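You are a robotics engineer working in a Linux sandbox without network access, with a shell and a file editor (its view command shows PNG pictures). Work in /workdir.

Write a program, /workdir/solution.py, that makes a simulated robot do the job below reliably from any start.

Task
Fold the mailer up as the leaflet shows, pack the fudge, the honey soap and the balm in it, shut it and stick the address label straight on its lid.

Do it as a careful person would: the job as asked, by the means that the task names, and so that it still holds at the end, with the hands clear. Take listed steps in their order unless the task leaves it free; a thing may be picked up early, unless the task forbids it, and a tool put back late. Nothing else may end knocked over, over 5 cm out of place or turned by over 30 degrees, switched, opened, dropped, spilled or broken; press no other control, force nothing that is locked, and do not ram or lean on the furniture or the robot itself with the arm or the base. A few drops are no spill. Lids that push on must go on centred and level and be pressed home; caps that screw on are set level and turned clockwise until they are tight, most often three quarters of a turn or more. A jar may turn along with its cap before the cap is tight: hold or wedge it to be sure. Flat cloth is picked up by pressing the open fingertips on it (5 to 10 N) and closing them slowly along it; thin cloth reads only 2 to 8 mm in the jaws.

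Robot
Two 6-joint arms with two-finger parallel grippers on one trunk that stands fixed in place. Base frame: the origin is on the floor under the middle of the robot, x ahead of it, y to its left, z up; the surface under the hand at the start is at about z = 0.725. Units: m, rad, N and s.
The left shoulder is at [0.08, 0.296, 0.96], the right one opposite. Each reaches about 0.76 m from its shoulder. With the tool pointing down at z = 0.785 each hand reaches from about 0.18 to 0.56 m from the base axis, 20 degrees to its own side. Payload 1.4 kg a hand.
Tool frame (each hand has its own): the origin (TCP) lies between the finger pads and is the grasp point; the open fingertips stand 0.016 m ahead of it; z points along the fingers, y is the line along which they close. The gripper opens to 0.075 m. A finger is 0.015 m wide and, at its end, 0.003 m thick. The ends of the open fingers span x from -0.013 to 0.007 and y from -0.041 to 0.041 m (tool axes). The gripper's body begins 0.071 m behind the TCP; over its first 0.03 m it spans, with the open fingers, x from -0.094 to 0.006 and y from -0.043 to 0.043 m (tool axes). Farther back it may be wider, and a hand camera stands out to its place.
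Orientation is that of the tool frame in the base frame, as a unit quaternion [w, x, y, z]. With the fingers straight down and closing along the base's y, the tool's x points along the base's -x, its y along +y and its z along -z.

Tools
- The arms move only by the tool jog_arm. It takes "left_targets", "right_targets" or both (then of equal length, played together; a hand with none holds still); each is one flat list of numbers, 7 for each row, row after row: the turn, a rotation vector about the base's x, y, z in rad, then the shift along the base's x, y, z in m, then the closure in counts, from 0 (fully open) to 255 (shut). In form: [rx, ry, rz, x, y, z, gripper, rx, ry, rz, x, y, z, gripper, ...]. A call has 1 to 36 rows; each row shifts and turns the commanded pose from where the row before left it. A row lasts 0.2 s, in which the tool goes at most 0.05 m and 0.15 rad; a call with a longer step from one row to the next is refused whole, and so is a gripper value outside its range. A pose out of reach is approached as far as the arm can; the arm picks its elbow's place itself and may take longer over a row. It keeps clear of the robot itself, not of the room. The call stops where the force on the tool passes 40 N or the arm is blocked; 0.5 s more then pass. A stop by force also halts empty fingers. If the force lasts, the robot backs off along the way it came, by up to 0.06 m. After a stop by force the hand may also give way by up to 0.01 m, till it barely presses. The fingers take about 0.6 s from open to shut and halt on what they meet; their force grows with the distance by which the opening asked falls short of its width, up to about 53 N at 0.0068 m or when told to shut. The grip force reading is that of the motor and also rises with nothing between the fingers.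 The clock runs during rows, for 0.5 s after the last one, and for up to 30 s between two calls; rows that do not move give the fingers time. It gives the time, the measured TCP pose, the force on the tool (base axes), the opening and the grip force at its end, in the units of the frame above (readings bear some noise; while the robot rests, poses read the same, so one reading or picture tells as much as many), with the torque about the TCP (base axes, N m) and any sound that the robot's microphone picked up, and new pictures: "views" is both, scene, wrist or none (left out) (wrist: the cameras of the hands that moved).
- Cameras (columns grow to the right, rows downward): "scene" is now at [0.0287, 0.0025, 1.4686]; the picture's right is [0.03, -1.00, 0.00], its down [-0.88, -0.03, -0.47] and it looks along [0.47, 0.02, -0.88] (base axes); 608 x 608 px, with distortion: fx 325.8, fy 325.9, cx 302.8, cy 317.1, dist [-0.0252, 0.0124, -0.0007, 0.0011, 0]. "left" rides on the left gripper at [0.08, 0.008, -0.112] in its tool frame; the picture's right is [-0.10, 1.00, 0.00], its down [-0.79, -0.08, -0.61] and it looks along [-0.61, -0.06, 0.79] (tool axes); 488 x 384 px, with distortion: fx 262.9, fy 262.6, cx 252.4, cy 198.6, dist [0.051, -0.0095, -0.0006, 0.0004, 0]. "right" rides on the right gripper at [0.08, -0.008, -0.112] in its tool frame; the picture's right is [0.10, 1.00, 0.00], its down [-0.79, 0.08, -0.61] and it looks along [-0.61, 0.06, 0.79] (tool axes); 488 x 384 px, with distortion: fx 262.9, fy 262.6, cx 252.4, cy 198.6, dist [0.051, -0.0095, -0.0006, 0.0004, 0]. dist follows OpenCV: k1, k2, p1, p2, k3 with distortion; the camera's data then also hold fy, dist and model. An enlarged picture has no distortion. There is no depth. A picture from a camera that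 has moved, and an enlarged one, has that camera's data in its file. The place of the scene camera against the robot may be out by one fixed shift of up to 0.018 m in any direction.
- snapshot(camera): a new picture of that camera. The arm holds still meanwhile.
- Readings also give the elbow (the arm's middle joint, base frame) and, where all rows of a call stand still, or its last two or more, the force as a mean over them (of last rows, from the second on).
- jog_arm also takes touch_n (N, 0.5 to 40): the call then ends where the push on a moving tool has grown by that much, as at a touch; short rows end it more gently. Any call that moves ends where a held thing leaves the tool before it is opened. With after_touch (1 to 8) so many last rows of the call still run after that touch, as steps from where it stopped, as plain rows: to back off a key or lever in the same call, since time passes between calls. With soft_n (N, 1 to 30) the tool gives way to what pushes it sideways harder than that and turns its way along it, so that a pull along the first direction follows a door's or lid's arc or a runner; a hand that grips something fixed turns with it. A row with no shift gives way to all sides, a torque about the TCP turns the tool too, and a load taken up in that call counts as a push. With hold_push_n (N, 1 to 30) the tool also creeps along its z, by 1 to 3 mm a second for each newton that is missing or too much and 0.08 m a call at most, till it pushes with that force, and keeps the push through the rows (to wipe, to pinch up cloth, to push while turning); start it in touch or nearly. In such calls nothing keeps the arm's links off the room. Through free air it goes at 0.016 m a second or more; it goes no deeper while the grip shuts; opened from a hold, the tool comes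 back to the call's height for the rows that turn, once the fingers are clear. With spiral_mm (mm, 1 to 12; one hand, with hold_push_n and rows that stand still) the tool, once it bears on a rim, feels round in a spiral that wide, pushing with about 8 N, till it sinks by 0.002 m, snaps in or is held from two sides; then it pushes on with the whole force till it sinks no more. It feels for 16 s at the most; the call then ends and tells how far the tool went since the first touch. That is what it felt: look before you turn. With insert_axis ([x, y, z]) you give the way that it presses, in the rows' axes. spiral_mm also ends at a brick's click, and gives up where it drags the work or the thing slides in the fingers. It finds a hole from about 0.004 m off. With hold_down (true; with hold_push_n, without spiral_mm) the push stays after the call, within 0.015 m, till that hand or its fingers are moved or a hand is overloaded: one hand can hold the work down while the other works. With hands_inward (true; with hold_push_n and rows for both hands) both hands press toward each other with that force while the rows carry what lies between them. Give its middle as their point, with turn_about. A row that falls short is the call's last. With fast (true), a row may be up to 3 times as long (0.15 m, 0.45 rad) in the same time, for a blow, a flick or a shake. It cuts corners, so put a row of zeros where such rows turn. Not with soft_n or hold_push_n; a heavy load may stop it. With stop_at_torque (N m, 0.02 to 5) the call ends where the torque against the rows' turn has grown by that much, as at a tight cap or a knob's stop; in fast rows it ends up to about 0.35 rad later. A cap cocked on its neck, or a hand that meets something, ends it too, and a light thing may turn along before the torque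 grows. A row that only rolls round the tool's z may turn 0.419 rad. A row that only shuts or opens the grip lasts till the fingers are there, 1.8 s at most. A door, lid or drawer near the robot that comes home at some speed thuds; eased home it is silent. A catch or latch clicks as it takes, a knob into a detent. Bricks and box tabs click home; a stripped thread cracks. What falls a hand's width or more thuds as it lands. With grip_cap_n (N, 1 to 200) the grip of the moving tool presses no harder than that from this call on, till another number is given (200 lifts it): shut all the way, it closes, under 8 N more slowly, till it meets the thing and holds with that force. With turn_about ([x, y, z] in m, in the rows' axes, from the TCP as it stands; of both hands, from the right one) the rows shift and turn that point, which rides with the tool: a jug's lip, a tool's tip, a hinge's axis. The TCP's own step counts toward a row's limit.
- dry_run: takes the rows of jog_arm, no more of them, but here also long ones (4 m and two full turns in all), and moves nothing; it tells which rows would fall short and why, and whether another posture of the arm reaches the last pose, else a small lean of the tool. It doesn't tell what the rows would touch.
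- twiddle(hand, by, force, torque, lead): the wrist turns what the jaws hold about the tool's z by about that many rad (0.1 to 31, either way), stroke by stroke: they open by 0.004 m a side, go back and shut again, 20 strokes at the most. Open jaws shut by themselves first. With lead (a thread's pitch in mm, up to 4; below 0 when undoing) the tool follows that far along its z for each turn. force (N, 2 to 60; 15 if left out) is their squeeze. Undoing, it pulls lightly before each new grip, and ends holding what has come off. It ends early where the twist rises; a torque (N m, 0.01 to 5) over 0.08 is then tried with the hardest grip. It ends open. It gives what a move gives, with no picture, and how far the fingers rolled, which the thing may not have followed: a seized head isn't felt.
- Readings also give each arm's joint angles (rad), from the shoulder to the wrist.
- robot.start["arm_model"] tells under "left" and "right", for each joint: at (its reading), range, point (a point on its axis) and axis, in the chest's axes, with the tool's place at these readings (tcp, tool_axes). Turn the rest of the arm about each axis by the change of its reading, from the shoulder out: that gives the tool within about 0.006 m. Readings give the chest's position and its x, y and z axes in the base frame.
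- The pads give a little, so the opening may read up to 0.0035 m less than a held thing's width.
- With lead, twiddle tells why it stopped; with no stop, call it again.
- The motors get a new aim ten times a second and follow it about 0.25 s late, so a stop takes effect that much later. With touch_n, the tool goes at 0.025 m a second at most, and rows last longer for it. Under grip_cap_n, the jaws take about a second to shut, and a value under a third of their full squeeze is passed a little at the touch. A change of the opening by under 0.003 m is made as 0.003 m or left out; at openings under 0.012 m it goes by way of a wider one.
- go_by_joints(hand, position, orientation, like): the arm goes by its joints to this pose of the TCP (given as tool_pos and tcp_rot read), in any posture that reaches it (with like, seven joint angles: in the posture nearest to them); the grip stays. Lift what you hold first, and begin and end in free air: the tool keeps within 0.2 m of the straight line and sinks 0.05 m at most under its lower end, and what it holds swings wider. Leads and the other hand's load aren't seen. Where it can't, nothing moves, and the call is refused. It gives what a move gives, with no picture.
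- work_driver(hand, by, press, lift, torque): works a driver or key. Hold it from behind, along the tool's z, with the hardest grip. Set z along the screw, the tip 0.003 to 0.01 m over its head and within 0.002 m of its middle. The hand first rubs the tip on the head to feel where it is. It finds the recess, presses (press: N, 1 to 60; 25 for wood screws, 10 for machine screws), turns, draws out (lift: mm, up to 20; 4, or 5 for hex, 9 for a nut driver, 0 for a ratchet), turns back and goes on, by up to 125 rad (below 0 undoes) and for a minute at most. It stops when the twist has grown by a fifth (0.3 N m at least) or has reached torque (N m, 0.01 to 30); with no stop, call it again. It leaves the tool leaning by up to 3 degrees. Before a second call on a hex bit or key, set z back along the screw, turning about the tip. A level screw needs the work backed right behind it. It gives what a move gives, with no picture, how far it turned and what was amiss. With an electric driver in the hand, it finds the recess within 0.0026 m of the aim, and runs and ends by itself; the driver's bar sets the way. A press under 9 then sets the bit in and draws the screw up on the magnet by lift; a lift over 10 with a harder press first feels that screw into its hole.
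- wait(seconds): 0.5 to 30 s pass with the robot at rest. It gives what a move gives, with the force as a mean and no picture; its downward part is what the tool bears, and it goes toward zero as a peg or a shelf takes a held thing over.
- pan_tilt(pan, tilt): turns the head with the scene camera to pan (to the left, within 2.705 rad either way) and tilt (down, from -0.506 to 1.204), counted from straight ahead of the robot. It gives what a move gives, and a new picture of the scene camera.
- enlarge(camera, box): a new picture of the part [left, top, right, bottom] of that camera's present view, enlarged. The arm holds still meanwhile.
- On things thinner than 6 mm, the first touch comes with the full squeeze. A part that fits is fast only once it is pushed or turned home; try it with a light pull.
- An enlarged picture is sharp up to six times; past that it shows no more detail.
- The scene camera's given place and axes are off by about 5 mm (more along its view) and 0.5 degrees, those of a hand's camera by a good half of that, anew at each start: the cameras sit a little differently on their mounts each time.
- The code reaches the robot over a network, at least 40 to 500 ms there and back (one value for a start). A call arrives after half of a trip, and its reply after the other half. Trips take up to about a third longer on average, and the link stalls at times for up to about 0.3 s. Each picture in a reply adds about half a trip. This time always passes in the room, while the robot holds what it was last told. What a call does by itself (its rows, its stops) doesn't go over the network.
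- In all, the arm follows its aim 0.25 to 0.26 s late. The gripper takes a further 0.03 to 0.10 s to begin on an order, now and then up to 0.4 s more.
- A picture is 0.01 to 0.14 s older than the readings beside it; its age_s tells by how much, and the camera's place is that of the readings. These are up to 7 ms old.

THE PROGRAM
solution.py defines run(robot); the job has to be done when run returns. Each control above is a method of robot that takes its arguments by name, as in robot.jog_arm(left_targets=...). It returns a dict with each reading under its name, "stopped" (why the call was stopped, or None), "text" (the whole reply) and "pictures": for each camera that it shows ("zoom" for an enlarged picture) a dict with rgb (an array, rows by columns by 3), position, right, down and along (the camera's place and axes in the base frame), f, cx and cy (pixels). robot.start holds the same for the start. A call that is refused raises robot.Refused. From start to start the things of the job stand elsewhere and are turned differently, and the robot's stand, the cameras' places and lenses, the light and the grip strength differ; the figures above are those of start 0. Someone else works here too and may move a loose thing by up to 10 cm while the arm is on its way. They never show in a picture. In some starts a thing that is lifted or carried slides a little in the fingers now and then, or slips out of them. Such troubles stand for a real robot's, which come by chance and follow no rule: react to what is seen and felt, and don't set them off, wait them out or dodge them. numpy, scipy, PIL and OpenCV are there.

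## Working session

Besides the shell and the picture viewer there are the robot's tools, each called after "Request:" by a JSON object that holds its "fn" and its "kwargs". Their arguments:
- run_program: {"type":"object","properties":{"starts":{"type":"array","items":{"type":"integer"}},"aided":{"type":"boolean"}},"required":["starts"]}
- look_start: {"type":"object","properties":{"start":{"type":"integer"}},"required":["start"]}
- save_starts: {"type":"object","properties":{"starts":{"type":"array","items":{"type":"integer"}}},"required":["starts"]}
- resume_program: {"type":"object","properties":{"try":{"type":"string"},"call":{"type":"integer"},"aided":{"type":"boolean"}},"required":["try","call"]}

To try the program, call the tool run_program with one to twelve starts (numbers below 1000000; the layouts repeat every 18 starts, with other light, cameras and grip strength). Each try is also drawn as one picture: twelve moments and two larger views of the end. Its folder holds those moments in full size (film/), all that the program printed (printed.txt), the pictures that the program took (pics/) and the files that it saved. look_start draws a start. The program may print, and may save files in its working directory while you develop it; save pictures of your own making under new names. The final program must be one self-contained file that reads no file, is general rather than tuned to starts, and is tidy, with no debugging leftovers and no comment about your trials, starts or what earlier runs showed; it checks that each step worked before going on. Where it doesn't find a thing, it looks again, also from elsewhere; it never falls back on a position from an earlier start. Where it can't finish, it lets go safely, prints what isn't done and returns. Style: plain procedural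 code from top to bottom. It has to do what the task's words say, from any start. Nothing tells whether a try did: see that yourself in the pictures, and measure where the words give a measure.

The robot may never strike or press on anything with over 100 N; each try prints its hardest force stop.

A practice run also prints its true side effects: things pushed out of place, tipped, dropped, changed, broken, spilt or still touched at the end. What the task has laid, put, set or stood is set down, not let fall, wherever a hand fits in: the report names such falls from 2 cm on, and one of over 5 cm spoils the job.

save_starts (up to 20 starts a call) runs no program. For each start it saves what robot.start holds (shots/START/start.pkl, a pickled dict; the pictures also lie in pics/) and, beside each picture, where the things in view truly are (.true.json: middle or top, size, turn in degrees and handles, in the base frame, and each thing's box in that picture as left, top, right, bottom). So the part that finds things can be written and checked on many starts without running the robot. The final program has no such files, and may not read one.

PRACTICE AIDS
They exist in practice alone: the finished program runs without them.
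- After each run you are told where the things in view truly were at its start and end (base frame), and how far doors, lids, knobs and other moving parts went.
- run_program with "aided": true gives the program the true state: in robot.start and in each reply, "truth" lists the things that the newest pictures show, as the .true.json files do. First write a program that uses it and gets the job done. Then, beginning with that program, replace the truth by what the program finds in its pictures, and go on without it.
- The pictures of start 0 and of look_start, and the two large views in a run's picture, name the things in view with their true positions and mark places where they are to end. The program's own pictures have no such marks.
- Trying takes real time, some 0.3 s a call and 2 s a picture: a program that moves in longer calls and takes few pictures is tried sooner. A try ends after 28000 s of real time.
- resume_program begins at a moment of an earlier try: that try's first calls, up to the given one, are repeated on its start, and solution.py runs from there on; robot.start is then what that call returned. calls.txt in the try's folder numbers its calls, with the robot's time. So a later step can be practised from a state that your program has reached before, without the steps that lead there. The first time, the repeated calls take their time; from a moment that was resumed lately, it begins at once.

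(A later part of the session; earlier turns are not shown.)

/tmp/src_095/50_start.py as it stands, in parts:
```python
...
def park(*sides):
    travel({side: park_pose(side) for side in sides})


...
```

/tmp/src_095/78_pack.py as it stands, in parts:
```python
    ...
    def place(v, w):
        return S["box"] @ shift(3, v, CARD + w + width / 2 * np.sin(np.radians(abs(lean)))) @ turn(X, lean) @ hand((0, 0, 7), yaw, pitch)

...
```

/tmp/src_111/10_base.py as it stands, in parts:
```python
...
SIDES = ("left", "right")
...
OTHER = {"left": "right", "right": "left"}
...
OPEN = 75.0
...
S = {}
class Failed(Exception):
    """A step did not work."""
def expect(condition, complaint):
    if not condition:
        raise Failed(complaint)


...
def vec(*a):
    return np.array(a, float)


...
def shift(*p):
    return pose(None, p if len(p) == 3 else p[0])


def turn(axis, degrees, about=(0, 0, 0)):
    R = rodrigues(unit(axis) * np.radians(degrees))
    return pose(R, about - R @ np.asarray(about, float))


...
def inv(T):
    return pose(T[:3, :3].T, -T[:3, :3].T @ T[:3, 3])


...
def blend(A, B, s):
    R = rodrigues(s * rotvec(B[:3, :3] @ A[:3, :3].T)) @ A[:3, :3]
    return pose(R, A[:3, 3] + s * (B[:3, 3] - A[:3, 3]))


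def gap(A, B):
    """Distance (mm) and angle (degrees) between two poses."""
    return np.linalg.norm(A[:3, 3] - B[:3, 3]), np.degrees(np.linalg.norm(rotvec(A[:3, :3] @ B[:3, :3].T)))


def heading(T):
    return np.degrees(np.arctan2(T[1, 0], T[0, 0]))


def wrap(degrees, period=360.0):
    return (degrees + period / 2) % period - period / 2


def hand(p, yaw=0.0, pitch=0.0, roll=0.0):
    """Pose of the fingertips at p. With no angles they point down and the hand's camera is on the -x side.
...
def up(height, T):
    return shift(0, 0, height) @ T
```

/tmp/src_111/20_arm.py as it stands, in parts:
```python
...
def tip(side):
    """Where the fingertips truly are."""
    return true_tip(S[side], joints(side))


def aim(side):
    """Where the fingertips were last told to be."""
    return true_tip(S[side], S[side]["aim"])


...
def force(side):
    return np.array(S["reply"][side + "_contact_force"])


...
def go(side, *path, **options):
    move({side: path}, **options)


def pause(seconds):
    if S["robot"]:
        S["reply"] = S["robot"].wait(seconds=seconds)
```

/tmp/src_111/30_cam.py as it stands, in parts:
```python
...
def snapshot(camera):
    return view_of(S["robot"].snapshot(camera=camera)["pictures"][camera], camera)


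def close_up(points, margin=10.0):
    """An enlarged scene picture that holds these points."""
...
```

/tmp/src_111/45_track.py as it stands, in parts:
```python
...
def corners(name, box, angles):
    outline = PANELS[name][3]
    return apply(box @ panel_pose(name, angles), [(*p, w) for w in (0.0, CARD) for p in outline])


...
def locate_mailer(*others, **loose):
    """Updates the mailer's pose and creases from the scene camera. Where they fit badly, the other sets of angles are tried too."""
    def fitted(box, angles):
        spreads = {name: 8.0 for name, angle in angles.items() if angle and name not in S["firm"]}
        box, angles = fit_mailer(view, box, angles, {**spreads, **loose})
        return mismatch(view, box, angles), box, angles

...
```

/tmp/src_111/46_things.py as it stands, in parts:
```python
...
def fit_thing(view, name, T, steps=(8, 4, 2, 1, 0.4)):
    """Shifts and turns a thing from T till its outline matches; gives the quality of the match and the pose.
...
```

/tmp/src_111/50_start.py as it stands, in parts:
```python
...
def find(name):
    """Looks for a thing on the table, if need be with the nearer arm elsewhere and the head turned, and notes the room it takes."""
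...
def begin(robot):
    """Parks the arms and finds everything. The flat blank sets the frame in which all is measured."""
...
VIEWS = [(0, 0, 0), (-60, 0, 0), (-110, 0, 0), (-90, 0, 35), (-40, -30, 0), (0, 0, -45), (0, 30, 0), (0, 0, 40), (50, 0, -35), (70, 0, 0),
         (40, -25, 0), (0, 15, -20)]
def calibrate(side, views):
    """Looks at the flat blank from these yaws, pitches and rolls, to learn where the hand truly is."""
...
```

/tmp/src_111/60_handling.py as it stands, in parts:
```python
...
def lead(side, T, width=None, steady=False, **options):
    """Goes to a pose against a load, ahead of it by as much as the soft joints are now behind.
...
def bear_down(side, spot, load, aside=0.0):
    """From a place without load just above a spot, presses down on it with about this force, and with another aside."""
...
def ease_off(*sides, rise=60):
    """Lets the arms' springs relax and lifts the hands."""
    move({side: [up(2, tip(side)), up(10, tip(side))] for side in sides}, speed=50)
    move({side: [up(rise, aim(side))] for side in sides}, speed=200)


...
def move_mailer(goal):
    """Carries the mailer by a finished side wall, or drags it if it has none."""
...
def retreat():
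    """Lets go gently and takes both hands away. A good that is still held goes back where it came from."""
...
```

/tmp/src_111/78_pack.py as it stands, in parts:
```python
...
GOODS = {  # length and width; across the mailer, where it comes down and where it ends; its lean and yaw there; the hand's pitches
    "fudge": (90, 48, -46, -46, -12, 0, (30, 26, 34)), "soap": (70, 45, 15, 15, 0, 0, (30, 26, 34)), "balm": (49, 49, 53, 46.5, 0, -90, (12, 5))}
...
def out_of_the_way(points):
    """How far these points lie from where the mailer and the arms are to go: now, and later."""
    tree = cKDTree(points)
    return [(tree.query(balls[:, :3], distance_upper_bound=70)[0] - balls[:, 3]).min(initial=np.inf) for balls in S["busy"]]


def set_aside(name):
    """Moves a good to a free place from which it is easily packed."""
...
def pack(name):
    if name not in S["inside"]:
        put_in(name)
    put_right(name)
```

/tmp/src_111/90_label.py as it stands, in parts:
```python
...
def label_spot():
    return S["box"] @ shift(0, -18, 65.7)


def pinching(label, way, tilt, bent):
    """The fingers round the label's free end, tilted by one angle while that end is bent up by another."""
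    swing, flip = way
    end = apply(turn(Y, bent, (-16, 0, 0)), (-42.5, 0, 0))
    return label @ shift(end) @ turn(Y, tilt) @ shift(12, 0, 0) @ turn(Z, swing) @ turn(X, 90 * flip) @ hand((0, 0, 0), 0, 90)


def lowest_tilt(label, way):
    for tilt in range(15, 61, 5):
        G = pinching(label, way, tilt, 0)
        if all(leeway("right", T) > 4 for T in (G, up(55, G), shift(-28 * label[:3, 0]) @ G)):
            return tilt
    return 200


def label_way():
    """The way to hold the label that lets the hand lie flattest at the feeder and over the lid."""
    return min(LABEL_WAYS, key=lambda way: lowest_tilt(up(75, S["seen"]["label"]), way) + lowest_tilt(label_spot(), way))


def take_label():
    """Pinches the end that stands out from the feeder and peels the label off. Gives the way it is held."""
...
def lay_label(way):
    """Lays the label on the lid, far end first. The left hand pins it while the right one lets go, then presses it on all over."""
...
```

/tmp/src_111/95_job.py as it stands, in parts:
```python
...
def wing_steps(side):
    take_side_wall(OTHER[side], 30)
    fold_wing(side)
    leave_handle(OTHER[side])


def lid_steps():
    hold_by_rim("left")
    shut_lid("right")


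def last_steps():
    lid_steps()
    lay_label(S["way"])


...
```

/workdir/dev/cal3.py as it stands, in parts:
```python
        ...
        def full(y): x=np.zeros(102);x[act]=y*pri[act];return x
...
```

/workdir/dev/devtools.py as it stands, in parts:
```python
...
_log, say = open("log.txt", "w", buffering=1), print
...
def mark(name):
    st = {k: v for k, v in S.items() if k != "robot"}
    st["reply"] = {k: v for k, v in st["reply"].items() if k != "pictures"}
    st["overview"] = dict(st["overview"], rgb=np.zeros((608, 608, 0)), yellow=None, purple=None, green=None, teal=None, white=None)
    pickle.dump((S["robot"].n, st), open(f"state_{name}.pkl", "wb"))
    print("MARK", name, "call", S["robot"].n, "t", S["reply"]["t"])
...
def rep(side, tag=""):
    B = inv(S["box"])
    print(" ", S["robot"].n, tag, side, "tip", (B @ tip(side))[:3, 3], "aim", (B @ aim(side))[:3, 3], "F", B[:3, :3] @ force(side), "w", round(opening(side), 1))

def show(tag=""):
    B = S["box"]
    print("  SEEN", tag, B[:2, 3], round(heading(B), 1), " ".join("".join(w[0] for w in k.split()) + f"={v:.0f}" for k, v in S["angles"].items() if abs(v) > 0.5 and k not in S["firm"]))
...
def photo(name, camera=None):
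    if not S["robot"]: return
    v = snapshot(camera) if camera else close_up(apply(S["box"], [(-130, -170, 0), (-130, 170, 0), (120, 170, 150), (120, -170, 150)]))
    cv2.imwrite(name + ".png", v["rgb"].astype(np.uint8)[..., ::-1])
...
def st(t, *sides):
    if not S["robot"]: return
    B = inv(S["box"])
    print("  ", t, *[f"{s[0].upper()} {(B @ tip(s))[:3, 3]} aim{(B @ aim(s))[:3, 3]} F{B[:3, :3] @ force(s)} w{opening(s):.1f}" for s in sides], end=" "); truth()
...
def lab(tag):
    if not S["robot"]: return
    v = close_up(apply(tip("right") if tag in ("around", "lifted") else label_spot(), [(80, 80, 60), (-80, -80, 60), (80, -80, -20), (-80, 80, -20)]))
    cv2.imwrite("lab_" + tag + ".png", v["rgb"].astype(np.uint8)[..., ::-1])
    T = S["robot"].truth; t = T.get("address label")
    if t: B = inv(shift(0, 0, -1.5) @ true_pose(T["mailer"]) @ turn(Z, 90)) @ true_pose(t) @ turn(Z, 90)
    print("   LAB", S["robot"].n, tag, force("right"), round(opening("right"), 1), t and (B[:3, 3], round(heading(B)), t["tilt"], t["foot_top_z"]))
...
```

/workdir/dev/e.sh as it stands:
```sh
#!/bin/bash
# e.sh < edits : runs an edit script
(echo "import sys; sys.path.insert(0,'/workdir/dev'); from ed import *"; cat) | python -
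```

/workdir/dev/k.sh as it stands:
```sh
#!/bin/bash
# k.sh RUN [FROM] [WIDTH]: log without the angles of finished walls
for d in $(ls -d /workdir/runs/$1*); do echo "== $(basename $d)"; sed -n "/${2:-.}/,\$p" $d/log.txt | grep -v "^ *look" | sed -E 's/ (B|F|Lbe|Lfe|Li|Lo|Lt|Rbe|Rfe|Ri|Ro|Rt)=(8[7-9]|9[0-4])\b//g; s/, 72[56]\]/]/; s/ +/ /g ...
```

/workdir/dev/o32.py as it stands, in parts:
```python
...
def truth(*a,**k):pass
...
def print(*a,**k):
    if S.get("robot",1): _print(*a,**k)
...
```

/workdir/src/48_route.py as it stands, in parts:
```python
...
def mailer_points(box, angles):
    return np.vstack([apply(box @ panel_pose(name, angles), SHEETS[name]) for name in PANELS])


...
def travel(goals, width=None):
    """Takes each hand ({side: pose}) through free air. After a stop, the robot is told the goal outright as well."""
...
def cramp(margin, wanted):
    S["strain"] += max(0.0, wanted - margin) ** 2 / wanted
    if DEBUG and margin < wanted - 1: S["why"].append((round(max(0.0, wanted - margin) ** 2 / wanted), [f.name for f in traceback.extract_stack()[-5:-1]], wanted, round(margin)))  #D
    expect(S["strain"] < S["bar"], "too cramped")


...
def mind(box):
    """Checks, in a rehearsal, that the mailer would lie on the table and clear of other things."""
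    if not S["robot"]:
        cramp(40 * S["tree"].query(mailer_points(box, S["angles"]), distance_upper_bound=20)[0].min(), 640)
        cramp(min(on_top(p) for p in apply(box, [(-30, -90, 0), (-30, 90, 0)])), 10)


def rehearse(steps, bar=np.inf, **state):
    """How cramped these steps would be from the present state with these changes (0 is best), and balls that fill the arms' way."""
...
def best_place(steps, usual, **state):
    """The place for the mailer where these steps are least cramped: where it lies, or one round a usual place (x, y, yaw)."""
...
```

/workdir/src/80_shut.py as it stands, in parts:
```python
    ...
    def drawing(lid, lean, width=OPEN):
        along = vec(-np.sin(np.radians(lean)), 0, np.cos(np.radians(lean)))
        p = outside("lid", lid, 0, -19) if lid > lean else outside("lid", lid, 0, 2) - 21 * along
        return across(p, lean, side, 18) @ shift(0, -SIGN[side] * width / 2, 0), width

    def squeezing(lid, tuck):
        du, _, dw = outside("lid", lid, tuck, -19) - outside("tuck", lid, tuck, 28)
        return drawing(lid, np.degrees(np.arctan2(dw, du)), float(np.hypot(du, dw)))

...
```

```bash
cd /workdir; dev/e.sh <<'E'
# --- planning
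rep('''        cramp(40 * S["tree"].query(mailer_points(box, S["angles"]), distance_upper_bound=20)[0].min(), 640)
''', '''        points = mailer_points(box, S["angles"])
        S["swept"].append(np.c_[points, np.full(len(points), 10.0)])
        cramp(40 * S["tree"].query(points, distance_upper_bound=20)[0].min(), 640)
''')
rep('''and balls that fill the arms' way."""''', '''and balls that fill the room they take."""''')
rep('''def opening(side):''', '''def lag(side):
    return gap(tip(side), aim(side))[0]


def opening(side):''')
rep('''    st("ear", side)  #D
''', '''    st("ear", side)  #D
    expect(lag(side) < 18, f"the {name} did not go round")
''')
# --- shutting
cut('''    behind = drawing(S["angles"]["lid"] - 7, 15)[0]''', '''    pause(8)
    st("held", side)''', '''    def gently(T, width):
        lead(side, T, width, settle=1)
        st(width, side)  #D
        expect(not S["robot"] or force(side)[2] < 13, "the lid has jammed")

    start = S["angles"]["lid"]
    behind = drawing(start - 7, 15)[0]
    travel({side: up(70, behind)}, OPEN)
    go(side, behind, speed=100, settle=1)
    st("behind", side)  #D
    for state in ((0, 15), (15, 10), (28, 5), (40, 0), (48, -6), (50, -8, 52.0)):
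        if state[0] > min(start, 45):
            gently(*drawing(*state))
    for state in ((50, 78), (51, 92)):
        gently(*squeezing(*state))
    ease_off(OTHER[side])
    for state in ((52, 106), (54, 120), (62, 120), (71, 114)):
        gently(*squeezing(*state))
    for state in ((73, 22, 35.0), (76, 14, 40.0), (83, 8, 42.0)):
        gently(*drawing(*state))
    for lid in (90, 92):
        lead(side, *drawing(lid, 5, 42.0), settle=1)
        st(lid, side)  #D
''')
rep('''print("   tuck", S["angles"]["tuck"])  #D
''', '''print("   tuck", S["angles"]["tuck"])  #D
    expect(S["angles"]["tuck"] > 50, "the tuck flap is not folded")
''')
# --- label
cut('''def take_label():''', '''    G = pinching(label, way, tilt, 0)
    go("right", shift(-28''', '''def take_label():
    """Pinches the end that stands out from the feeder and peels the label off. Gives the way it is held."""
    before = None
    for _ in range(4):
        label, way = up(75, find("label")), label_way()
        tilt = lowest_tilt(label, way)
        expect(tilt < 90, "the label is out of reach")
        width = 2 * (12 * np.tan(np.radians(tilt)) + 6)
        travel({"right": up(50, shift(-28 * label[:3, 0]) @ pinching(label, way, tilt, 0))}, width)
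        view = snapshot("right")
        quality, seen = fit_thing(view, "label", S["seen"]["label"], (2, 1, 0.4))
        print("   hover label", round(quality, 2), (inv(label) @ up(75, seen))[:3, 3], round(gap(label, seen)[1], 1), way, tilt, lowest_tilt(label_spot(), way)); cv2.imwrite("label_hover.png", view["rgb"][..., ::-1].astype(np.uint8))  #D
        if (quality > 0.5 and max(gap(label, up(75, seen))) < 10) or (before is not None and max(gap(label, before)) < 2):
            break
        before = label
        park("right")
''')
cut('''    ease_off("left", rise=5)
    lab("left")''', None, '''    ease_off("left", rise=5)
    lab("left")  #D


def press_label(spot):
    """Dabs the label on all over with both fingertips."""
    for u, v in ((12, 0), (-12, 0), (-12, 20), (12, 20), (12, -20), (-12, -20)):
        dab = spot @ hand((u, v, 0), -90, 15)
        if gap(aim("left"), dab)[0] > 60:
            travel({"left": up(40, dab)})
        go("left", (up(14, dab), 42.0), up(4, dab), settle=1)
        bear_down("left", dab, 10)
        go("left", up(2, tip("left")), up(14, tip("left")), speed=60)
    go("left", up(60, aim("left")))
    park("left")
    lab("pressed")  #D


def label_on_lid():
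    """The label's pose where it is seen on the lid; None where it is not."""
    spot = label_spot()
    quality, T = fit_thing(close_up(corners("lid", S["box"], S["angles"]), 16), "label", up(-75, spot))
    T = up(75, T @ turn(Z, wrap(heading(inv(spot) @ T), 180) - heading(inv(spot) @ T)))
    print("   on lid", round(quality, 2), (inv(spot) @ T)[:2, 3], round(heading(inv(spot) @ T), 1))  #D
    return T if quality > 0.45 and gap(spot, T)[0] < 70 else None
''')
rep('''The left hand pins it while the right one lets go, then presses it on all over."""''', '''The left hand pins it while the right one lets go."""''')
# --- job
cut('''def last_steps():''', None, '''def last_steps():
    lid_steps()
    lay_label(S["way"])
    press_label(label_spot())


def without_goods():
    return {name: points for name, points in S["things"].items() if name not in GOODS}


def arrange(steps, usual, most=np.inf):
    """Takes the mailer to a good place for these steps, and the goods out of their way; not if they would be more cramped there than most."""
    goal = best_place(steps, vec(*usual), things=without_goods())
    strain, busy = rehearse(steps, box=goal, things=without_goods())
    if strain > most:
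        return
    if not S["robot"]:
        S["box"] = goal
        return mind(goal)
    way = np.vstack([mailer_points(blend(S["box"], goal, s), S["angles"]) for s in (0.25, 0.5, 0.75)])
    S["busy"] = np.vstack([np.c_[way, np.full(len(way), 10.0)], *busy])
    loose = sorted(set(GOODS) - S["inside"], key=lambda name: -S["seen"][name][1, 3])
    view = snapshot("scene") if loose else None
    for name in loose:
        if name not in S["things"] or fit_thing(view, name, S["seen"][name], (2,))[0] < 0.4:
            find(name)
    for name in loose:
        if min(out_of_the_way(S["things"][name])) < 12:
            set_aside(name)
    if goal is not S["box"]:
        move_mailer(goal)


def arranged(steps, *usual):
    arrange(steps, usual)
    steps()


def get_ready():
    """Clears the room that the folding will take, drags the flat blank to where it begins, and looks at it anew if that is far off."""
    start = S["box"]
    S["later"] = np.vstack(rehearse(lambda: [step() for _, step in TRAY], things=without_goods(),
                                    angles={"back": 86.0, "lid": -28.0, "left wing": 28.0})[1])
    arrange(back_wall_steps, (315, -14, 3))
    if gap(start, S["box"])[0] > 60:
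        for side in SIDES:
            calibrate(side, VIEWS[1::2])


def get_ready_to_pack():
    S["later"] = np.zeros((0, 4))
    arrange(over_tray, (392, 15, 0))


def fold_wing_of(side):
    arranged(lambda: wing_steps(side), *{"right": (356, 42, 0), "left": (368, -18, 0)}[side])


def shut():
    """Shuts the lid in a place where the label can be laid on it. A wing that has sprung open is folded anew first."""
    for side in SIDES:
        if S["angles"][f"{side} wing"] < 88 and S["angles"]["lid"] < 15:
            fold_wing_of(side)
    S["way"] = label_way()
    arrange(last_steps, (368, -18, 0))
    lid_steps()


def stick_label():
    spot = label_on_lid() if S["tries"] else None
    if spot is None:
        lay_label(take_label())
    press_label(label_spot() if spot is None else spot)
    locate_mailer(lid=3)
    spot = label_on_lid()
    expect(spot is not None, "the label is not on the lid")
    expect(S["angles"]["lid"] > 83, "the lid has opened")
    far, angle = gap(spot, label_spot())
    if far > 15 or angle > 6:
        print(f"The label sits {far:.0f} mm and {angle:.0f} degrees off its place.")


TRAY = [
    ("place the mailer for folding", lambda: arrange(tray_steps, (385, 11, 0), most=70)),
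    ("raise the front wall", lambda: arranged(raise_front_wall, 385, 11, 0)),
    ("fold the right ears in", lambda: arranged(right_ear_steps, 385, 11, 0)),
    ("fold the left ears and side wall", lambda: arranged(left_side_steps, 395, 11, 0)),
    ("fold the right side wall", lambda: arranged(right_side_steps, 400, 11, 0)),
]
JOB = [
    ("measure the left arm", lambda: calibrate("left", VIEWS)),
    ("measure the right arm", lambda: calibrate("right", VIEWS)),
    ("make room", get_ready),
    ("raise the back wall", lambda: arranged(back_wall_steps, 315, -14, 3)),
    *TRAY,
    ("place the mailer for packing", get_ready_to_pack),
    ("pack the fudge", lambda: pack("fudge")),
    ("pack the honey soap", lambda: pack("soap")),
    ("pack the balm", lambda: pack("balm")),
    ("fold the tuck flap", lambda: arranged(tuck_steps, 392, 12, 0)),
    ("fold the right wing", lambda: fold_wing_of("right")),
    ("fold the left wing", lambda: fold_wing_of("left")),
    ("shut the lid", shut),
    ("stick the label on", stick_label),
]


def take_stock():
    """Finds the mailer again after a step has failed, with any of its loose panels perhaps otherwise than thought."""
    loose = [name for name in ("back", "lid", "front", "tuck", "left wing", "right wing", "left outer", "right outer") if name not in S["firm"]]
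    half_rolled = [{f"{side} outer": 52.0, f"{side} top": 44.0, f"{side} inner": 69.0} for side in SIDES if f"{side} inner" not in S["firm"]]
    locate_mailer(*[{name: angle} for name in loose for angle in (0.1, 40.0, 80.0)], *half_rolled)


def attempt(what, step):
    """Does a step; where it fails, lets go, takes stock and tries again."""
    for S["tries"] in range(4):
        try:
            if S["tries"]:
                retreat()
                take_stock()
                show("stock"); truth()  #D
            return step()
        except (Failed, S["robot"].Refused) as why:
            print(f"Could not {what}: {why}.")
            say("FAILED", what, str(why)[:100]); truth(look=True); photo("failed_" + SHORTS[what] + str(S["tries"]))  #D
    raise Failed(what)


def run(robot):
    undone = list(JOB)
    try:
        begin(robot)
        while undone:
            attempt(*undone[0])
            del undone[0]
        print("The mailer is folded, packed, shut and labelled.")
    except (Failed, robot.Refused) as why:
        with contextlib.suppress(Failed, robot.Refused):
            retreat()
        print(f"Gave up ({why}). Not done: " + ", ".join(what for what, _ in undone) + ".")
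''')
rep('''for balls in S["busy"]]''', '''for balls in (S["busy"], S["later"])]''')
rep('''                best = min(best, fitted(best[1], {**best[2], **other}), key=lambda found: found[0])''',
    '''                found = fitted(best[1], {**best[2], **other})
                best = found if found[0] < best[0] - 0.002 else best''')
cut('''def drive(first=None''', None, '''NAMES = ["cal left", "calibrate", "ready", "back", "second", "front", "rears", "lside", "rside", "topack", "fudge", "soap", "balm", "tuck", "rwing", "lwing", "shut", "label"]
SHORTS = {what: name for (what, _), name in zip(JOB, NAMES)}
def drive(first=None, last=None, tries=1):
    S.setdefault("later", np.zeros((0, 4)))
    if isinstance(S.get("busy"), tuple): S["busy"] = S["busy"][0]
    for what, step in JOB[NAMES.index(first) + 1 if first else 0:NAMES.index(last) + 1 if last else None]:
        t0, name = time.process_time(), SHORTS[what]
        try:
            if tries == 1:
                S["tries"] = 0; step()
            else: attempt(what, step)
        except (Failed, S["robot"].Refused) as why:
            print("FAILED", name, why); say("GAVE UP", name, str(why)[:100]); truth(look=True); photo("failed_" + name)
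            if tries > 1:
                with contextlib.suppress(Failed, S["robot"].Refused): retreat()
            return
        S["at"] = name; print("cpu", round(time.process_time() - t0, 1), end=" "); mark(name)
    say("ALL DONE")
''')
rep('''    st["overview"] = dict(''', '''    st["later"], st["busy"] = (st.get(k, np.zeros((0, 4)))[::7].astype(np.float16).astype(np.float32) for k in ("later", "busy"))
    st["overview"] = dict(''')
E
grep -n "def plan" src/*; V='(None,2)' python dev/build.py a; sed -n '/^def begin/,/^VIEWS/p' src/50_start.py | head -8
```

```text
def begin(robot):
    """Parks the arms and finds everything. The flat blank sets the frame in which all is measured."""
    S.update(robot=robot, reply=robot.start, head=robot.start["head pan, tilt"], scene=np.eye(4), angles={}, firm=set(), things={}, seen={},
             clicks=0, inside=set(), **{side: read_arm(robot.start, side) for side in SIDES})
    move({side: [(park_pose(side), 0.0)] for side in SIDES}, speed=220)
    for _ in range(3):
        S["overview"] = snapshot("scene")
        S["box"] = search_blank(S["overview"])
```

Request:
{"fn": "run_program", "kwargs": {"starts": [27,28,24,19,33,22], "aided": true}}

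```text
start 27: the program ran to its end; ended at 1118 s after 591 calls; force stops 0; side effects: none; picture: runs/114_start27/film.png
truly, at the start (base frame, m): mailer middle [0.238, 0.126, 0.726], turned -107.0 degrees; fudge middle [0.485, 0.291, 0.734], turned -143.0 degrees; mailer inside top [0.242, 0.125, 0.728], turned -107.0 degrees; honey soap middle [0.392, 0.468, 0.734], turned -57.0 degrees; balm middle [0.295, 0.441, 0.734], turned 144.0 degrees; address label middle [0.39, -0.19, 0.8], turned -124.0 degrees; mailer right back ear middle [0.288, -0.009, 0.726], turned to 0.0 degrees (shut 90.0, open 0.0); mailer right outer wall middle [0.202, 0.007, 0.726], turned to -0.0 degrees (shut 90.0, open 0.0); mailer back wall middle [0.322, 0.101, 0.726], turned to -0.0 degrees (shut 90.0, open 0.0); mailer right wall top middle [0.192, -0.027, 0.726], turned to 0.0 degrees (shut 90.0, open 0.0); mailer right lid wing middle [0.375, -0.025, 0.726], turned to 0.0 degrees (shut 90.0, open 0.0); mailer right inner wall middle [0.182, -0.06, 0.726], turned to 0.0 degrees (shut 90.0, open 0.0); mailer lid middle [0.405, 0.076, 0.726], turned to -0.0 degrees (shut 90.0, open 0.0); mailer front wall middle [0.154, 0.152, 0.726], turned to 0.0 degrees (shut 90.0, open 0.0); mailer left back ear middle [0.354, 0.212, 0.726], turned to 0.0 degrees (shut 90.0, open 0.0); mailer left inner wall middle [0.294, 0.312, 0.726], turned to 0.0 degrees (shut 90.0, open 0.0)
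truly, at the end (base frame, m): mailer middle [0.445, 0.157, 0.727], turned -82.0 degrees; fudge middle [0.577, 0.342, 0.734], turned -94.0 degrees; mailer inside top [0.449, 0.158, 0.728], turned -82.0 degrees; honey soap middle [0.392, 0.468, 0.734], turned -57.0 degrees; balm middle [0.295, 0.441, 0.734], turned 144.0 degrees; address label middle [0.39, -0.19, 0.8], turned -124.0 degrees; mailer left lid wing middle [0.5, 0.267, 0.845], turned to 32.6 degrees (shut 90.0, open 0.0); mailer left wall top middle [0.432, 0.246, 0.789], turned to 91.6 degrees (shut 90.0, open 0.0); mailer left front ear middle [0.401, 0.242, 0.757], turned to 89.5 degrees (shut 90.0, open 0.0); mailer left outer wall middle [0.432, 0.25, 0.758], turned to 89.6 degrees (shut 90.0, open 0.0); mailer left inner wall middle [0.433, 0.243, 0.758], turned to 87.8 degrees (shut 90.0, open 0.0); label feeder middle [0.423, -0.212, 0.762], turned -124.0 degrees; mailer left back ear middle [0.464, 0.251, 0.757], turned to 89.5 degrees (shut 90.0, open 0.0); mailer front wall middle [0.389, 0.149, 0.758], turned to 89.8 degrees (shut 90.0, open 0.0); mailer tuck flap middle [0.562, 0.174, 0.913], turned to -0.8 degrees (shut 90.0, open 0.0); mailer lid middle [0.526, 0.168, 0.839], turned to -25.0 degrees (shut 90.0, open 0.0)
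truly, parts that move: mailer right back ear turns from 90 (shut) to 0 (open) degrees: 0 at the start, -25.8 to 150.4 on the way, 89.5 at the end; mailer right outer wall turns from 90 (shut) to 0 (open) degrees: -0 at the start, -0 to 90.4 on the way, 89.6 at the end; mailer back wall turns from 90 (shut) to 0 (open) degrees: -0 at the start, -0.1 to 151.9 on the way, 89.3 at the end; mailer right wall top turns from 90 (shut) to 0 (open) degrees: 0 at the start, -0.2 to 99.6 on the way, 94.9 at the end; mailer right lid wing turns from 90 (shut) to 0 (open) degrees: 0 at the start, -3.6 to 0.3 on the way, -0.9 at the end; mailer right inner wall turns from 90 (shut) to 0 (open) degrees: 0 at the start, 0 to 114.9 on the way, 85.4 at the end; mailer lid turns from 90 (shut) to 0 (open) degrees: -0 at the start, -48.8 to 7.8 on the way, -25 at the end; mailer front wall turns from 90 (shut) to 0 (open) degrees: 0 at the start, 0 to 139.1 on the way, 89.8 at the end
FAILED place the mailer for packing the fudge was not found
FAILED place the mailer for packing the fudge was not found
FAILED place the mailer for packing the fudge was not found
FAILED place the mailer for packing the fudge was not found
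GAVE UP topack place the mailer for packing

start 28: the program ran to its end; ended at 1222 s after 680 calls; force stops 0; side effects: none; picture: runs/114_start28/film.png
truly, at the start (base frame, m): mailer middle [0.356, 0.037, 0.726], turned -87.0 degrees; fudge middle [0.516, 0.345, 0.734], turned 92.0 degrees; mailer inside top [0.36, 0.037, 0.728], turned -87.0 degrees; honey soap middle [0.426, 0.271, 0.734], turned 115.0 degrees; balm middle [0.246, 0.252, 0.734], turned 143.0 degrees; address label middle [0.521, -0.294, 0.8], turned -111.0 degrees; mailer left inner wall middle [0.346, 0.231, 0.726], turned to 0.0 degrees (shut 90.0, open 0.0); mailer left wall top middle [0.348, 0.197, 0.726], turned to 0.0 degrees (shut 90.0, open 0.0); mailer left outer wall middle [0.35, 0.162, 0.726], turned to -0.0 degrees (shut 90.0, open 0.0); mailer left front ear middle [0.264, 0.148, 0.726], turned to -0.0 degrees (shut 90.0, open 0.0); mailer left back ear middle [0.437, 0.157, 0.726], turned to 0.0 degrees (shut 90.0, open 0.0); label feeder middle [0.559, -0.309, 0.762], turned -111.0 degrees; mailer front wall middle [0.269, 0.033, 0.726], turned to 0.0 degrees (shut 90.0, open 0.0); mailer left lid wing middle [0.525, 0.152, 0.726], turned to 0.0 degrees (shut 90.0, open 0.0); mailer back wall middle [0.444, 0.042, 0.726], turned to -0.0 degrees (shut 90.0, open 0.0); mailer right inner wall middle [0.366, -0.157, 0.726], turned to 0.0 degrees (shut 90.0, open 0.0)
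truly, at the end (base frame, m): mailer middle [0.379, 0.034, 0.726], turned -94.0 degrees; balm middle [0.389, 0.083, 0.737], turned 138.0 degrees; address label middle [0.382, 0.012, 0.79], turned -94.0 degrees; label feeder middle [0.559, -0.309, 0.762], turned -111.0 degrees; mailer left wall top middle [0.386, 0.124, 0.79], turned to 88.0 degrees (shut 90.0, open 0.0); mailer left front ear middle [0.355, 0.126, 0.757], turned to 89.5 degrees (shut 90.0, open 0.0); mailer left outer wall middle [0.387, 0.127, 0.758], turned to 89.6 degrees (shut 90.0, open 0.0); mailer left inner wall middle [0.386, 0.12, 0.759], turned to 91.3 degrees (shut 90.0, open 0.0); mailer left lid wing middle [0.387, 0.113, 0.764], turned to 95.8 degrees (shut 90.0, open 0.0)
truly, parts that move: mailer left inner wall turns from 90 (shut) to 0 (open) degrees: 0 at the start, 0 to 113.4 on the way, 91.3 at the end; mailer left wall top turns from 90 (shut) to 0 (open) degrees: 0 at the start, 0 to 98.2 on the way, 88 at the end; mailer left outer wall turns from 90 (shut) to 0 (open) degrees: -0 at the start, -0 to 90.5 on the way, 89.6 at the end; mailer left front ear turns from 90 (shut) to 0 (open) degrees: -0 at the start, -11.6 to 149.2 on the way, 89.5 at the end; mailer left back ear turns from 90 (shut) to 0 (open) degrees: 0 at the start, -42 to 147.9 on the way, 89.5 at the end; mailer front wall turns from 90 (shut) to 0 (open) degrees: 0 at the start, 0 to 140.5 on the way, 89.3 at the end; mailer left lid wing turns from 90 (shut) to 0 (open) degrees: 0 at the start, 0 to 162.4 on the way, 95.8 at the end; mailer back wall turns from 90 (shut) to 0 (open) degrees: -0 at the start, -0.1 to 152.2 on the way, 91.1 at the end
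ALL DONE

start 24: the program ran to its end; ended at 1624 s after 979 calls; force stops 0; side effects: none; picture: runs/114_start24/film.png
truly, at the start (base frame, m): mailer middle [0.248, 0.053, 0.726], turned -102.0 degrees; fudge middle [0.497, 0.289, 0.734], turned -84.0 degrees; mailer inside top [0.252, 0.052, 0.728], turned -102.0 degrees; honey soap middle [0.257, 0.349, 0.734], turned 101.0 degrees; balm middle [0.32, 0.455, 0.734], turned 98.0 degrees; address label middle [0.489, -0.233, 0.8], turned -116.0 degrees; mailer back wall middle [0.334, 0.034, 0.726], turned to -0.0 degrees (shut 90.0, open 0.0); mailer right outer wall middle [0.221, -0.069, 0.726], turned to -0.0 degrees (shut 90.0, open 0.0); mailer right back ear middle [0.307, -0.078, 0.726], turned to 0.0 degrees (shut 90.0, open 0.0); mailer front wall middle [0.162, 0.072, 0.726], turned to 0.0 degrees (shut 90.0, open 0.0); mailer left inner wall middle [0.289, 0.243, 0.726], turned to 0.0 degrees (shut 90.0, open 0.0); mailer right wall top middle [0.213, -0.103, 0.726], turned to 0.0 degrees (shut 90.0, open 0.0); mailer left wall top middle [0.282, 0.209, 0.726], turned to 0.0 degrees (shut 90.0, open 0.0); mailer lid middle [0.418, 0.015, 0.726], turned to -0.0 degrees (shut 90.0, open 0.0); mailer left outer wall middle [0.275, 0.175, 0.726], turned to -0.0 degrees (shut 90.0, open 0.0); mailer left back ear middle [0.357, 0.147, 0.726], turned to 0.0 degrees (shut 90.0, open 0.0)
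truly, at the end (base frame, m): mailer middle [0.516, -0.021, 0.726], turned -84.0 degrees; balm middle [0.514, 0.029, 0.737], turned -15.0 degrees; address label middle [0.501, -0.04, 0.789], turned -92.0 degrees; label feeder middle [0.526, -0.25, 0.762], turned -116.0 degrees
truly, parts that move: mailer back wall turns from 90 (shut) to 0 (open) degrees: -0 at the start, -0.1 to 152.5 on the way, 91 at the end; mailer right outer wall turns from 90 (shut) to 0 (open) degrees: -0 at the start, -0.1 to 90.4 on the way, 89.6 at the end; mailer right back ear turns from 90 (shut) to 0 (open) degrees: 0 at the start, -27 to 149.5 on the way, 89.5 at the end; mailer front wall turns from 90 (shut) to 0 (open) degrees: 0 at the start, 0 to 140.9 on the way, 89.3 at the end; mailer left inner wall turns from 90 (shut) to 0 (open) degrees: 0 at the start, 0 to 113.4 on the way, 90.9 at the end; mailer right wall top turns from 90 (shut) to 0 (open) degrees: 0 at the start, -0.3 to 99.5 on the way, 93.2 at the end; mailer left wall top turns from 90 (shut) to 0 (open) degrees: 0 at the start, -0.3 to 97.9 on the way, 88.4 at the end; mailer lid turns from 90 (shut) to 0 (open) degrees: -0 at the start, -51.6 to 91.5 on the way, 91.4 at the end
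FAILED pack the honey soap stopped in row 6 (left hand): the held thing left the tool; the commanded pose is now the measured o
FAILED stick the label on the label is not on the lid
FAILED stick the label on the label is not on the lid
FAILED stick the label on the label is not on the lid
FAILED stick the label on the left hand cannot reach [508. -27. 805.]
GAVE UP label stick the label on

start 19: the program ran to its end; ended at 1177 s after 654 calls; force stops 0; side effects: none; picture: runs/114_start19/film.png
truly, at the start (base frame, m): mailer middle [0.337, -0.008, 0.726], turned -115.0 degrees; fudge middle [0.491, 0.413, 0.734], turned 173.0 degrees; mailer inside top [0.341, -0.009, 0.728], turned -115.0 degrees; honey soap middle [0.326, 0.395, 0.734], turned 41.0 degrees; balm middle [0.422, 0.311, 0.734], turned -79.0 degrees; address label middle [0.413, -0.265, 0.8], turned -107.0 degrees; mailer front wall middle [0.258, 0.03, 0.726], turned to 0.0 degrees (shut 90.0, open 0.0); mailer right front ear middle [0.21, -0.075, 0.727], turned to -0.0 degrees (shut 90.0, open 0.0); mailer right outer wall middle [0.284, -0.121, 0.727], turned to 0.0 degrees (shut 90.0, open 0.0); mailer right wall top middle [0.269, -0.152, 0.727], turned to 0.0 degrees (shut 90.0, open 0.0); mailer back wall middle [0.417, -0.045, 0.726], turned to 0.0 degrees (shut 90.0, open 0.0); mailer left inner wall middle [0.42, 0.168, 0.727], turned to 0.0 degrees (shut 90.0, open 0.0); mailer right inner wall middle [0.255, -0.183, 0.727], turned to 0.0 degrees (shut 90.0, open 0.0); mailer right back ear middle [0.367, -0.149, 0.727], turned to 0.0 degrees (shut 90.0, open 0.0); mailer left front ear middle [0.308, 0.133, 0.727], turned to 0.0 degrees (shut 90.0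, open 0.0); mailer left wall top middle [0.405, 0.137, 0.727], turned to 0.0 degrees (shut 90.0, open 0.0)
truly, at the end (base frame, m): mailer middle [0.392, 0.065, 0.726], turned -95.0 degrees; balm middle [0.401, 0.109, 0.737], turned -173.0 degrees; address label middle [0.391, 0.041, 0.79], turned -95.0 degrees; label feeder middle [0.451, -0.277, 0.762], turned -107.0 degrees; mailer left wall top middle [0.4, 0.155, 0.79], turned to 89.0 degrees (shut 90.0, open 0.0); mailer left front ear middle [0.368, 0.157, 0.757], turned to 89.5 degrees (shut 90.0, open 0.0); mailer left outer wall middle [0.4, 0.158, 0.758], turned to 89.6 degrees (shut 90.0, open 0.0); mailer left inner wall middle [0.4, 0.151, 0.759], turned to 90.3 degrees (shut 90.0, open 0.0); mailer left lid wing middle [0.4, 0.143, 0.764], turned to 97.4 degrees (shut 90.0, open 0.0)
truly, parts that move: mailer front wall turns from 90 (shut) to 0 (open) degrees: 0 at the start, 0 to 141.2 on the way, 89.4 at the end; mailer right front ear turns from 90 (shut) to 0 (open) degrees: -0 at the start, -13.1 to 147.7 on the way, 89.5 at the end; mailer right outer wall turns from 90 (shut) to 0 (open) degrees: 0 at the start, -0.1 to 90.4 on the way, 89.6 at the end; mailer right wall top turns from 90 (shut) to 0 (open) degrees: 0 at the start, 0 to 99.3 on the way, 91.7 at the end; mailer back wall turns from 90 (shut) to 0 (open) degrees: 0 at the start, -0.1 to 152.7 on the way, 91 at the end; mailer left inner wall turns from 90 (shut) to 0 (open) degrees: 0 at the start, 0 to 110.4 on the way, 90.3 at the end; mailer right inner wall turns from 90 (shut) to 0 (open) degrees: 0 at the start, 0 to 97.6 on the way, 87.6 at the end; mailer right back ear turns from 90 (shut) to 0 (open) degrees: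 0 at the start, -27.7 to 148.7 on the way, 89.5 at the end
ALL DONE

start 33: the program ran to its end; ended at 1298 s after 685 calls; force stops 0; side effects: none; picture: runs/114_start33/film.png
truly, at the start (base frame, m): mailer middle [0.299, 0.044, 0.726], turned -106.0 degrees; fudge middle [0.525, 0.278, 0.734], turned -86.0 degrees; mailer inside top [0.303, 0.043, 0.728], turned -106.0 degrees; honey soap middle [0.402, 0.307, 0.734], turned -36.0 degrees; balm middle [0.206, 0.425, 0.734], turned 22.0 degrees; address label middle [0.301, -0.318, 0.8], turned -57.0 degrees; mailer right outer wall middle [0.264, -0.076, 0.726], turned to -0.0 degrees (shut 90.0, open 0.0); mailer right front ear middle [0.184, -0.042, 0.726], turned to -0.0 degrees (shut 90.0, open 0.0); mailer front wall middle [0.215, 0.068, 0.726], turned to 0.0 degrees (shut 90.0, open 0.0); mailer right wall top middle [0.254, -0.11, 0.726], turned to 0.0 degrees (shut 90.0, open 0.0); mailer right back ear middle [0.35, -0.09, 0.726], turned to 0.0 degrees (shut 90.0, open 0.0); mailer back wall middle [0.384, 0.02, 0.726], turned to -0.0 degrees (shut 90.0, open 0.0); mailer right inner wall middle [0.245, -0.142, 0.726], turned to 0.0 degrees (shut 90.0, open 0.0); mailer left outer wall middle [0.334, 0.164, 0.726], turned to -0.0 degrees (shut 90.0, open 0.0); mailer left inner wall middle [0.353, 0.231, 0.726], turned to 0.0 degrees (shut 90.0, open 0.0); mailer left wall top middle [0.343, 0.198, 0.726], turned to 0.0 degrees (shut 90.0, open 0.0)
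truly, at the end (base frame, m): mailer middle [0.414, 0.055, 0.726], turned -90.0 degrees; balm middle [0.422, 0.101, 0.737], turned -10.0 degrees; address label middle [0.301, -0.318, 0.8], turned -57.0 degrees; label feeder middle [0.335, -0.296, 0.762], turned -57.0 degrees; mailer left wall top middle [0.415, 0.145, 0.79], turned to 89.0 degrees (shut 90.0, open 0.0); mailer left outer wall middle [0.415, 0.148, 0.758], turned to 89.6 degrees (shut 90.0, open 0.0); mailer left inner wall middle [0.415, 0.141, 0.759], turned to 90.3 degrees (shut 90.0, open 0.0); mailer left lid wing middle [0.416, 0.135, 0.764], turned to 94.1 degrees (shut 90.0, open 0.0)
truly, parts that move: mailer right outer wall turns from 90 (shut) to 0 (open) degrees: -0 at the start, -0.1 to 90.5 on the way, 89.6 at the end; mailer right front ear turns from 90 (shut) to 0 (open) degrees: -0 at the start, -8.6 to 147.8 on the way, 89.5 at the end; mailer front wall turns from 90 (shut) to 0 (open) degrees: 0 at the start, 0 to 139.1 on the way, 89.2 at the end; mailer right wall top turns from 90 (shut) to 0 (open) degrees: 0 at the start, -0.2 to 99.4 on the way, 92.2 at the end; mailer right back ear turns from 90 (shut) to 0 (open) degrees: 0 at the start, -26.3 to 149.9 on the way, 89.5 at the end; mailer back wall turns from 90 (shut) to 0 (open) degrees: -0 at the start, -0.1 to 152.1 on the way, 89.9 at the end; mailer right inner wall turns from 90 (shut) to 0 (open) degrees: 0 at the start, 0 to 112.2 on the way, 87.2 at the end; mailer left outer wall turns from 90 (shut) to 0 (open) degrees: -0 at the start, -0.1 to 90.5 on the way, 89.6 at the end
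FAILED stick the label on the label is out of reach
FAILED stick the label on the label is out of reach
FAILED stick the label on the label is out of reach
FAILED stick the label on the label is out of reach
GAVE UP label stick the label on

start 22: the program ran to its end; ended at 1142 s after 670 calls; force stops 0; side effects: none; picture: runs/114_start22/film.png
truly, at the start (base frame, m): mailer middle [0.419, 0.044, 0.726], turned -95.0 degrees; fudge middle [0.51, 0.509, 0.734], turned 154.0 degrees; mailer inside top [0.423, 0.043, 0.728], turned -95.0 degrees; honey soap middle [0.605, 0.284, 0.734], turned 11.0 degrees; balm middle [0.405, 0.397, 0.734], turned 101.0 degrees; address label middle [0.572, -0.241, 0.8], turned -61.0 degrees; mailer left front ear middle [0.342, 0.166, 0.726], turned to -0.0 degrees (shut 90.0, open 0.0); mailer left inner wall middle [0.435, 0.237, 0.726], turned to 0.0 degrees (shut 90.0, open 0.0); mailer left wall top middle [0.433, 0.203, 0.726], turned to 0.0 degrees (shut 90.0, open 0.0); mailer left outer wall middle [0.43, 0.168, 0.726], turned to -0.0 degrees (shut 90.0, open 0.0); mailer front wall middle [0.332, 0.051, 0.726], turned to 0.0 degrees (shut 90.0, open 0.0); mailer left back ear middle [0.515, 0.151, 0.726], turned to 0.0 degrees (shut 90.0, open 0.0); mailer right inner wall middle [0.403, -0.15, 0.726], turned to 0.0 degrees (shut 90.0, open 0.0); label feeder middle [0.607, -0.221, 0.762], turned -61.0 degrees; mailer back wall middle [0.507, 0.036, 0.726], turned to -0.0 degrees (shut 90.0, open 0.0); mailer right wall top middle [0.405, -0.116, 0.726], turned to 0.0 degrees (shut 90.0, open 0.0)
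truly, at the end (base frame, m): mailer middle [0.39, 0.049, 0.726], turned -91.0 degrees; balm middle [0.397, 0.098, 0.737], turned 9.0 degrees; address label middle [0.392, 0.03, 0.789], turned -91.0 degrees; mailer left wall top middle [0.392, 0.14, 0.79], turned to 89.3 degrees (shut 90.0, open 0.0); mailer left front ear middle [0.36, 0.14, 0.757], turned to 89.5 degrees (shut 90.0, open 0.0); mailer left outer wall middle [0.392, 0.143, 0.758], turned to 89.6 degrees (shut 90.0, open 0.0); mailer left inner wall middle [0.392, 0.136, 0.759], turned to 90.0 degrees (shut 90.0, open 0.0); mailer left lid wing middle [0.393, 0.129, 0.764], turned to 95.2 degrees (shut 90.0, open 0.0)
truly, parts that move: mailer left front ear turns from 90 (shut) to 0 (open) degrees: -0 at the start, -8.4 to 148.4 on the way, 89.5 at the end; mailer left inner wall turns from 90 (shut) to 0 (open) degrees: 0 at the start, 0 to 116.7 on the way, 90 at the end; mailer left wall top turns from 90 (shut) to 0 (open) degrees: 0 at the start, 0 to 98.3 on the way, 89.3 at the end; mailer left outer wall turns from 90 (shut) to 0 (open) degrees: -0 at the start, -0 to 90.5 on the way, 89.6 at the end; mailer front wall turns from 90 (shut) to 0 (open) degrees: 0 at the start, 0 to 139 on the way, 89.4 at the end; mailer left back ear turns from 90 (shut) to 0 (open) degrees: 0 at the start, -42.4 to 149.9 on the way, 89.5 at the end; mailer right inner wall turns from 90 (shut) to 0 (open) degrees: 0 at the start, 0 to 113.2 on the way, 87.4 at the end; mailer back wall turns from 90 (shut) to 0 (open) degrees: -0 at the start, -0.1 to 152.1 on the way, 91 at the end
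ALL DONE
```

```bash
cd /workdir; cat dev/g.sh; dev/k.sh 114_start24 "MARK fudge" 150 | grep -v "aim\[" | sed '/MARK balm/,/MARK lwing/d' | head -70
```

```text
#!/bin/bash
# g.sh RUN [PATTERN] : digest of logs
for d in $(ls -d /workdir/runs/$1*); do echo "== $(basename $d)"; grep -E "${2:-FAILED|MARK|place|stop|SHORT|Error}" $d/log.txt | cut -c1-${3:-200}; grep -A12 Traceback $d/printed.txt | tail -6 | cut -c1-200; done
== 114_start24
cpu 2.4 MARK fudge call 546 t 978.5
 found soap [254.5 356.8] 101 0.98
 hover soap 0.79 [0.3 0.9 3.5] 1 pitch 26 comfort 10
 detour left (0, 0, 60) (0, 1) 29 22
 [stop] 555 stopped in row 6 (left hand): the held thing left the tool; the commanded pose is now the measured one
Could not pack the honey soap: stopped in row 6 (left hand): the held thing left the tool; the commanded pose is now the measured one.
T 556 box[397, 15],-94,0 Lw=31 L=-27 T=-1
 SEEN stock [396.9 22.8] -3.0 lw=33 l=-28
T 565 box[397, 15],-94,0 Lw=31
 found soap [258.8 334.1] 104 0.97
 hover soap 0.6 [-3.3 0.6 4.2] 1 pitch 26 comfort 13
 detour left (0, 0, 60) (0, 1) 29 22
 in hand soap 0.63 [3.3 -0.5 -0.8]
 tip [3.5 14.5 105.6] G held fudge [5.3 -46.7 12.5] 0 t0 honey soap [5. 14.4 106.5] 0 t1 balm [-107.5 433.6 9.5] -78 t0
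 inside soap 0.57 [4.8 4.1] 5
 G soap fudge [5.3 -46.7 12.5] 1 t0 honey soap [6.8 2.5 12.5] 5 t0 balm [-107.5 433.6 9.5] -78 t0
cpu 2.4 MARK soap call 589 t 1038.4
 found balm [316.6 463. ] 0 0.79
 hover balm 0.87 [3.9 1.4 -0.6] 0 pitch 12 comfort 15
 detour left (0, 70, 60) (0, 1) 27 22
 detour left (0, 0, 60) (0, 1) 26 22
 inside balm 0.38 [4. 52.1] 0
 G balm fudge [5.3 -46.7 12.5] 1 t0 honey soap [6.8 2.5 12.5] 5 t0 balm [5.6 49.5 12.5] -21 t0
 detour left (0, 0, 60) (0, 1) 26 22
 detour left (0, 0, 60) (0, 1) 26 22
 inside balm 0.37 [5.6 47.9] 0
 G balm fudge [5.3 -47.7 12.5] 1 t0 honey soap [7.1 -1.5 12.5] 1 t0 balm [4.8 46.4 12.5] -21 t0
 SEEN [407.6 13.6] -5.9 lw=98 l=95 rw=98
T 727 box[408, 6],-96,0
cpu 1.7 MARK shut call 727 t 1300.5
 found label [490.3 -223.2] -25 0.76
 hover label 0.53 [-5.1 0.5 3.3] 0.6 (-15, -1) 15 15
 LAB 734 around [-3.6 3.8 18.7] 18.5 (array([64.2, -230.1, 74.5]), -22, 0, [0.798, 0.801])
 LAB 737 lifted [2.2 2. -2.2] 0.0 (array([74.8, -223.4, 75.5]), -20, 0, [0.799, 0.801])
 detour right (0, 0, 60) (0.5,) 27 22
 LAB 740 above [0.3 -2.9 1.8] 0.0 (array([74.8, -223.4, 75.5]), -20, 0, [0.799, 0.801])
 LAB 747 pinned [0.6 -1.6 0.7] 0.0 (array([74.8, -223.4, 75.5]), -20, 0, [0.799, 0.801])
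 detour right (-70, 70, 0) (0, 1) -3 -9
 [SHORT] 751 right row 2 (row 2: the arm would meet the robot's body; short by 0.015 m and 0.0 rad)
 [note] 751 the right forearm leant on something, up to 15 N
 LAB 755 left [1.7 0.3 0.2] 8.1 (array([74.8, -223.4, 75.5]), -20, 0, [0.799, 0.801])
 LAB 793 pressed [0.3 0.2 0.5] 8.1 (array([74.8, -223.4, 75.5]), -20, 0, [0.799, 0.801])
 on lid 0.0 [0. 0.] 0.0
Could not stick the label on: the label is not on the lid.
T 798 box[438, -3],-96,0
 SEEN stock [437.6 5.2] -5.4 lw=98 l=94 rw=98
T 800 box[438, -3],-96,0
 on lid 0.0 [0. 0.] 0.0
 found label [490.5 -223.1] -25 0.85
 hover label 0.57 [-3.6 -0.5 3.1] 0.6 (-15, -1) 15 15
 LAB 808 around [-9.9 -0.1 24.7] 17.0 (array([28.8, -224.1, 75.5]), -24, 0, [0.798, 0.801])
 LAB 811 lifted [0.3 0.2 -1.7] 0.0 (array([34.5, -219.5, 75.5]), -23, 0, [0.799, 0.801])
 detour right (0, 0, 60) (0.5,) 29 22
 LAB 814 above [-0.6 -0.3 1.3] 0.0 (array([34.5, -219.5, 75.5]), -23, 0, [0.799, 0.801])
 LAB 821 pinned [0.5 -0.8 0.4] 0.0 (array([34.5, -219.5, 75.5]), -23, 0, [0.799, 0.801])
 detour right (-70, 70, 0) (0, 1) 4 -9
 LAB 828 left [2.1 -1.9 1.4] 8.1 (array([34.5, -219.5, 75.5]), -23, 0, [0.799, 0.801])
 LAB 862 pressed [0.2 -0.4 0.5] 8.1 (array([33.5, -219.5, 75.5]), -23, 0, [0.799, 0.801])
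 on lid 0.0 [0. 0.] 0.0
Could not stick the label on: the label is not on the lid.
T 867 box[467, -12],-93,0
 SEEN stock [466.2 -3.5] -2.6 lw=98 l=93 rw=98
T 869 box[467, -12],-93,0
 on lid 0.0 [0. 0.] 0.0
 found label [490.5 -223.1] -25 0.84
 hover label 0.48 [2.5 -1. 0.6] 0.6 (-30, -1) 15 15
 found label [490.2 -223.1] -25 0.82
 hover label 0.64 [-9.3 1.1 7.7] 0.0 (-30, -1) 15 15
 [note] 880 the right forearm leant on something, up to 20 N
```

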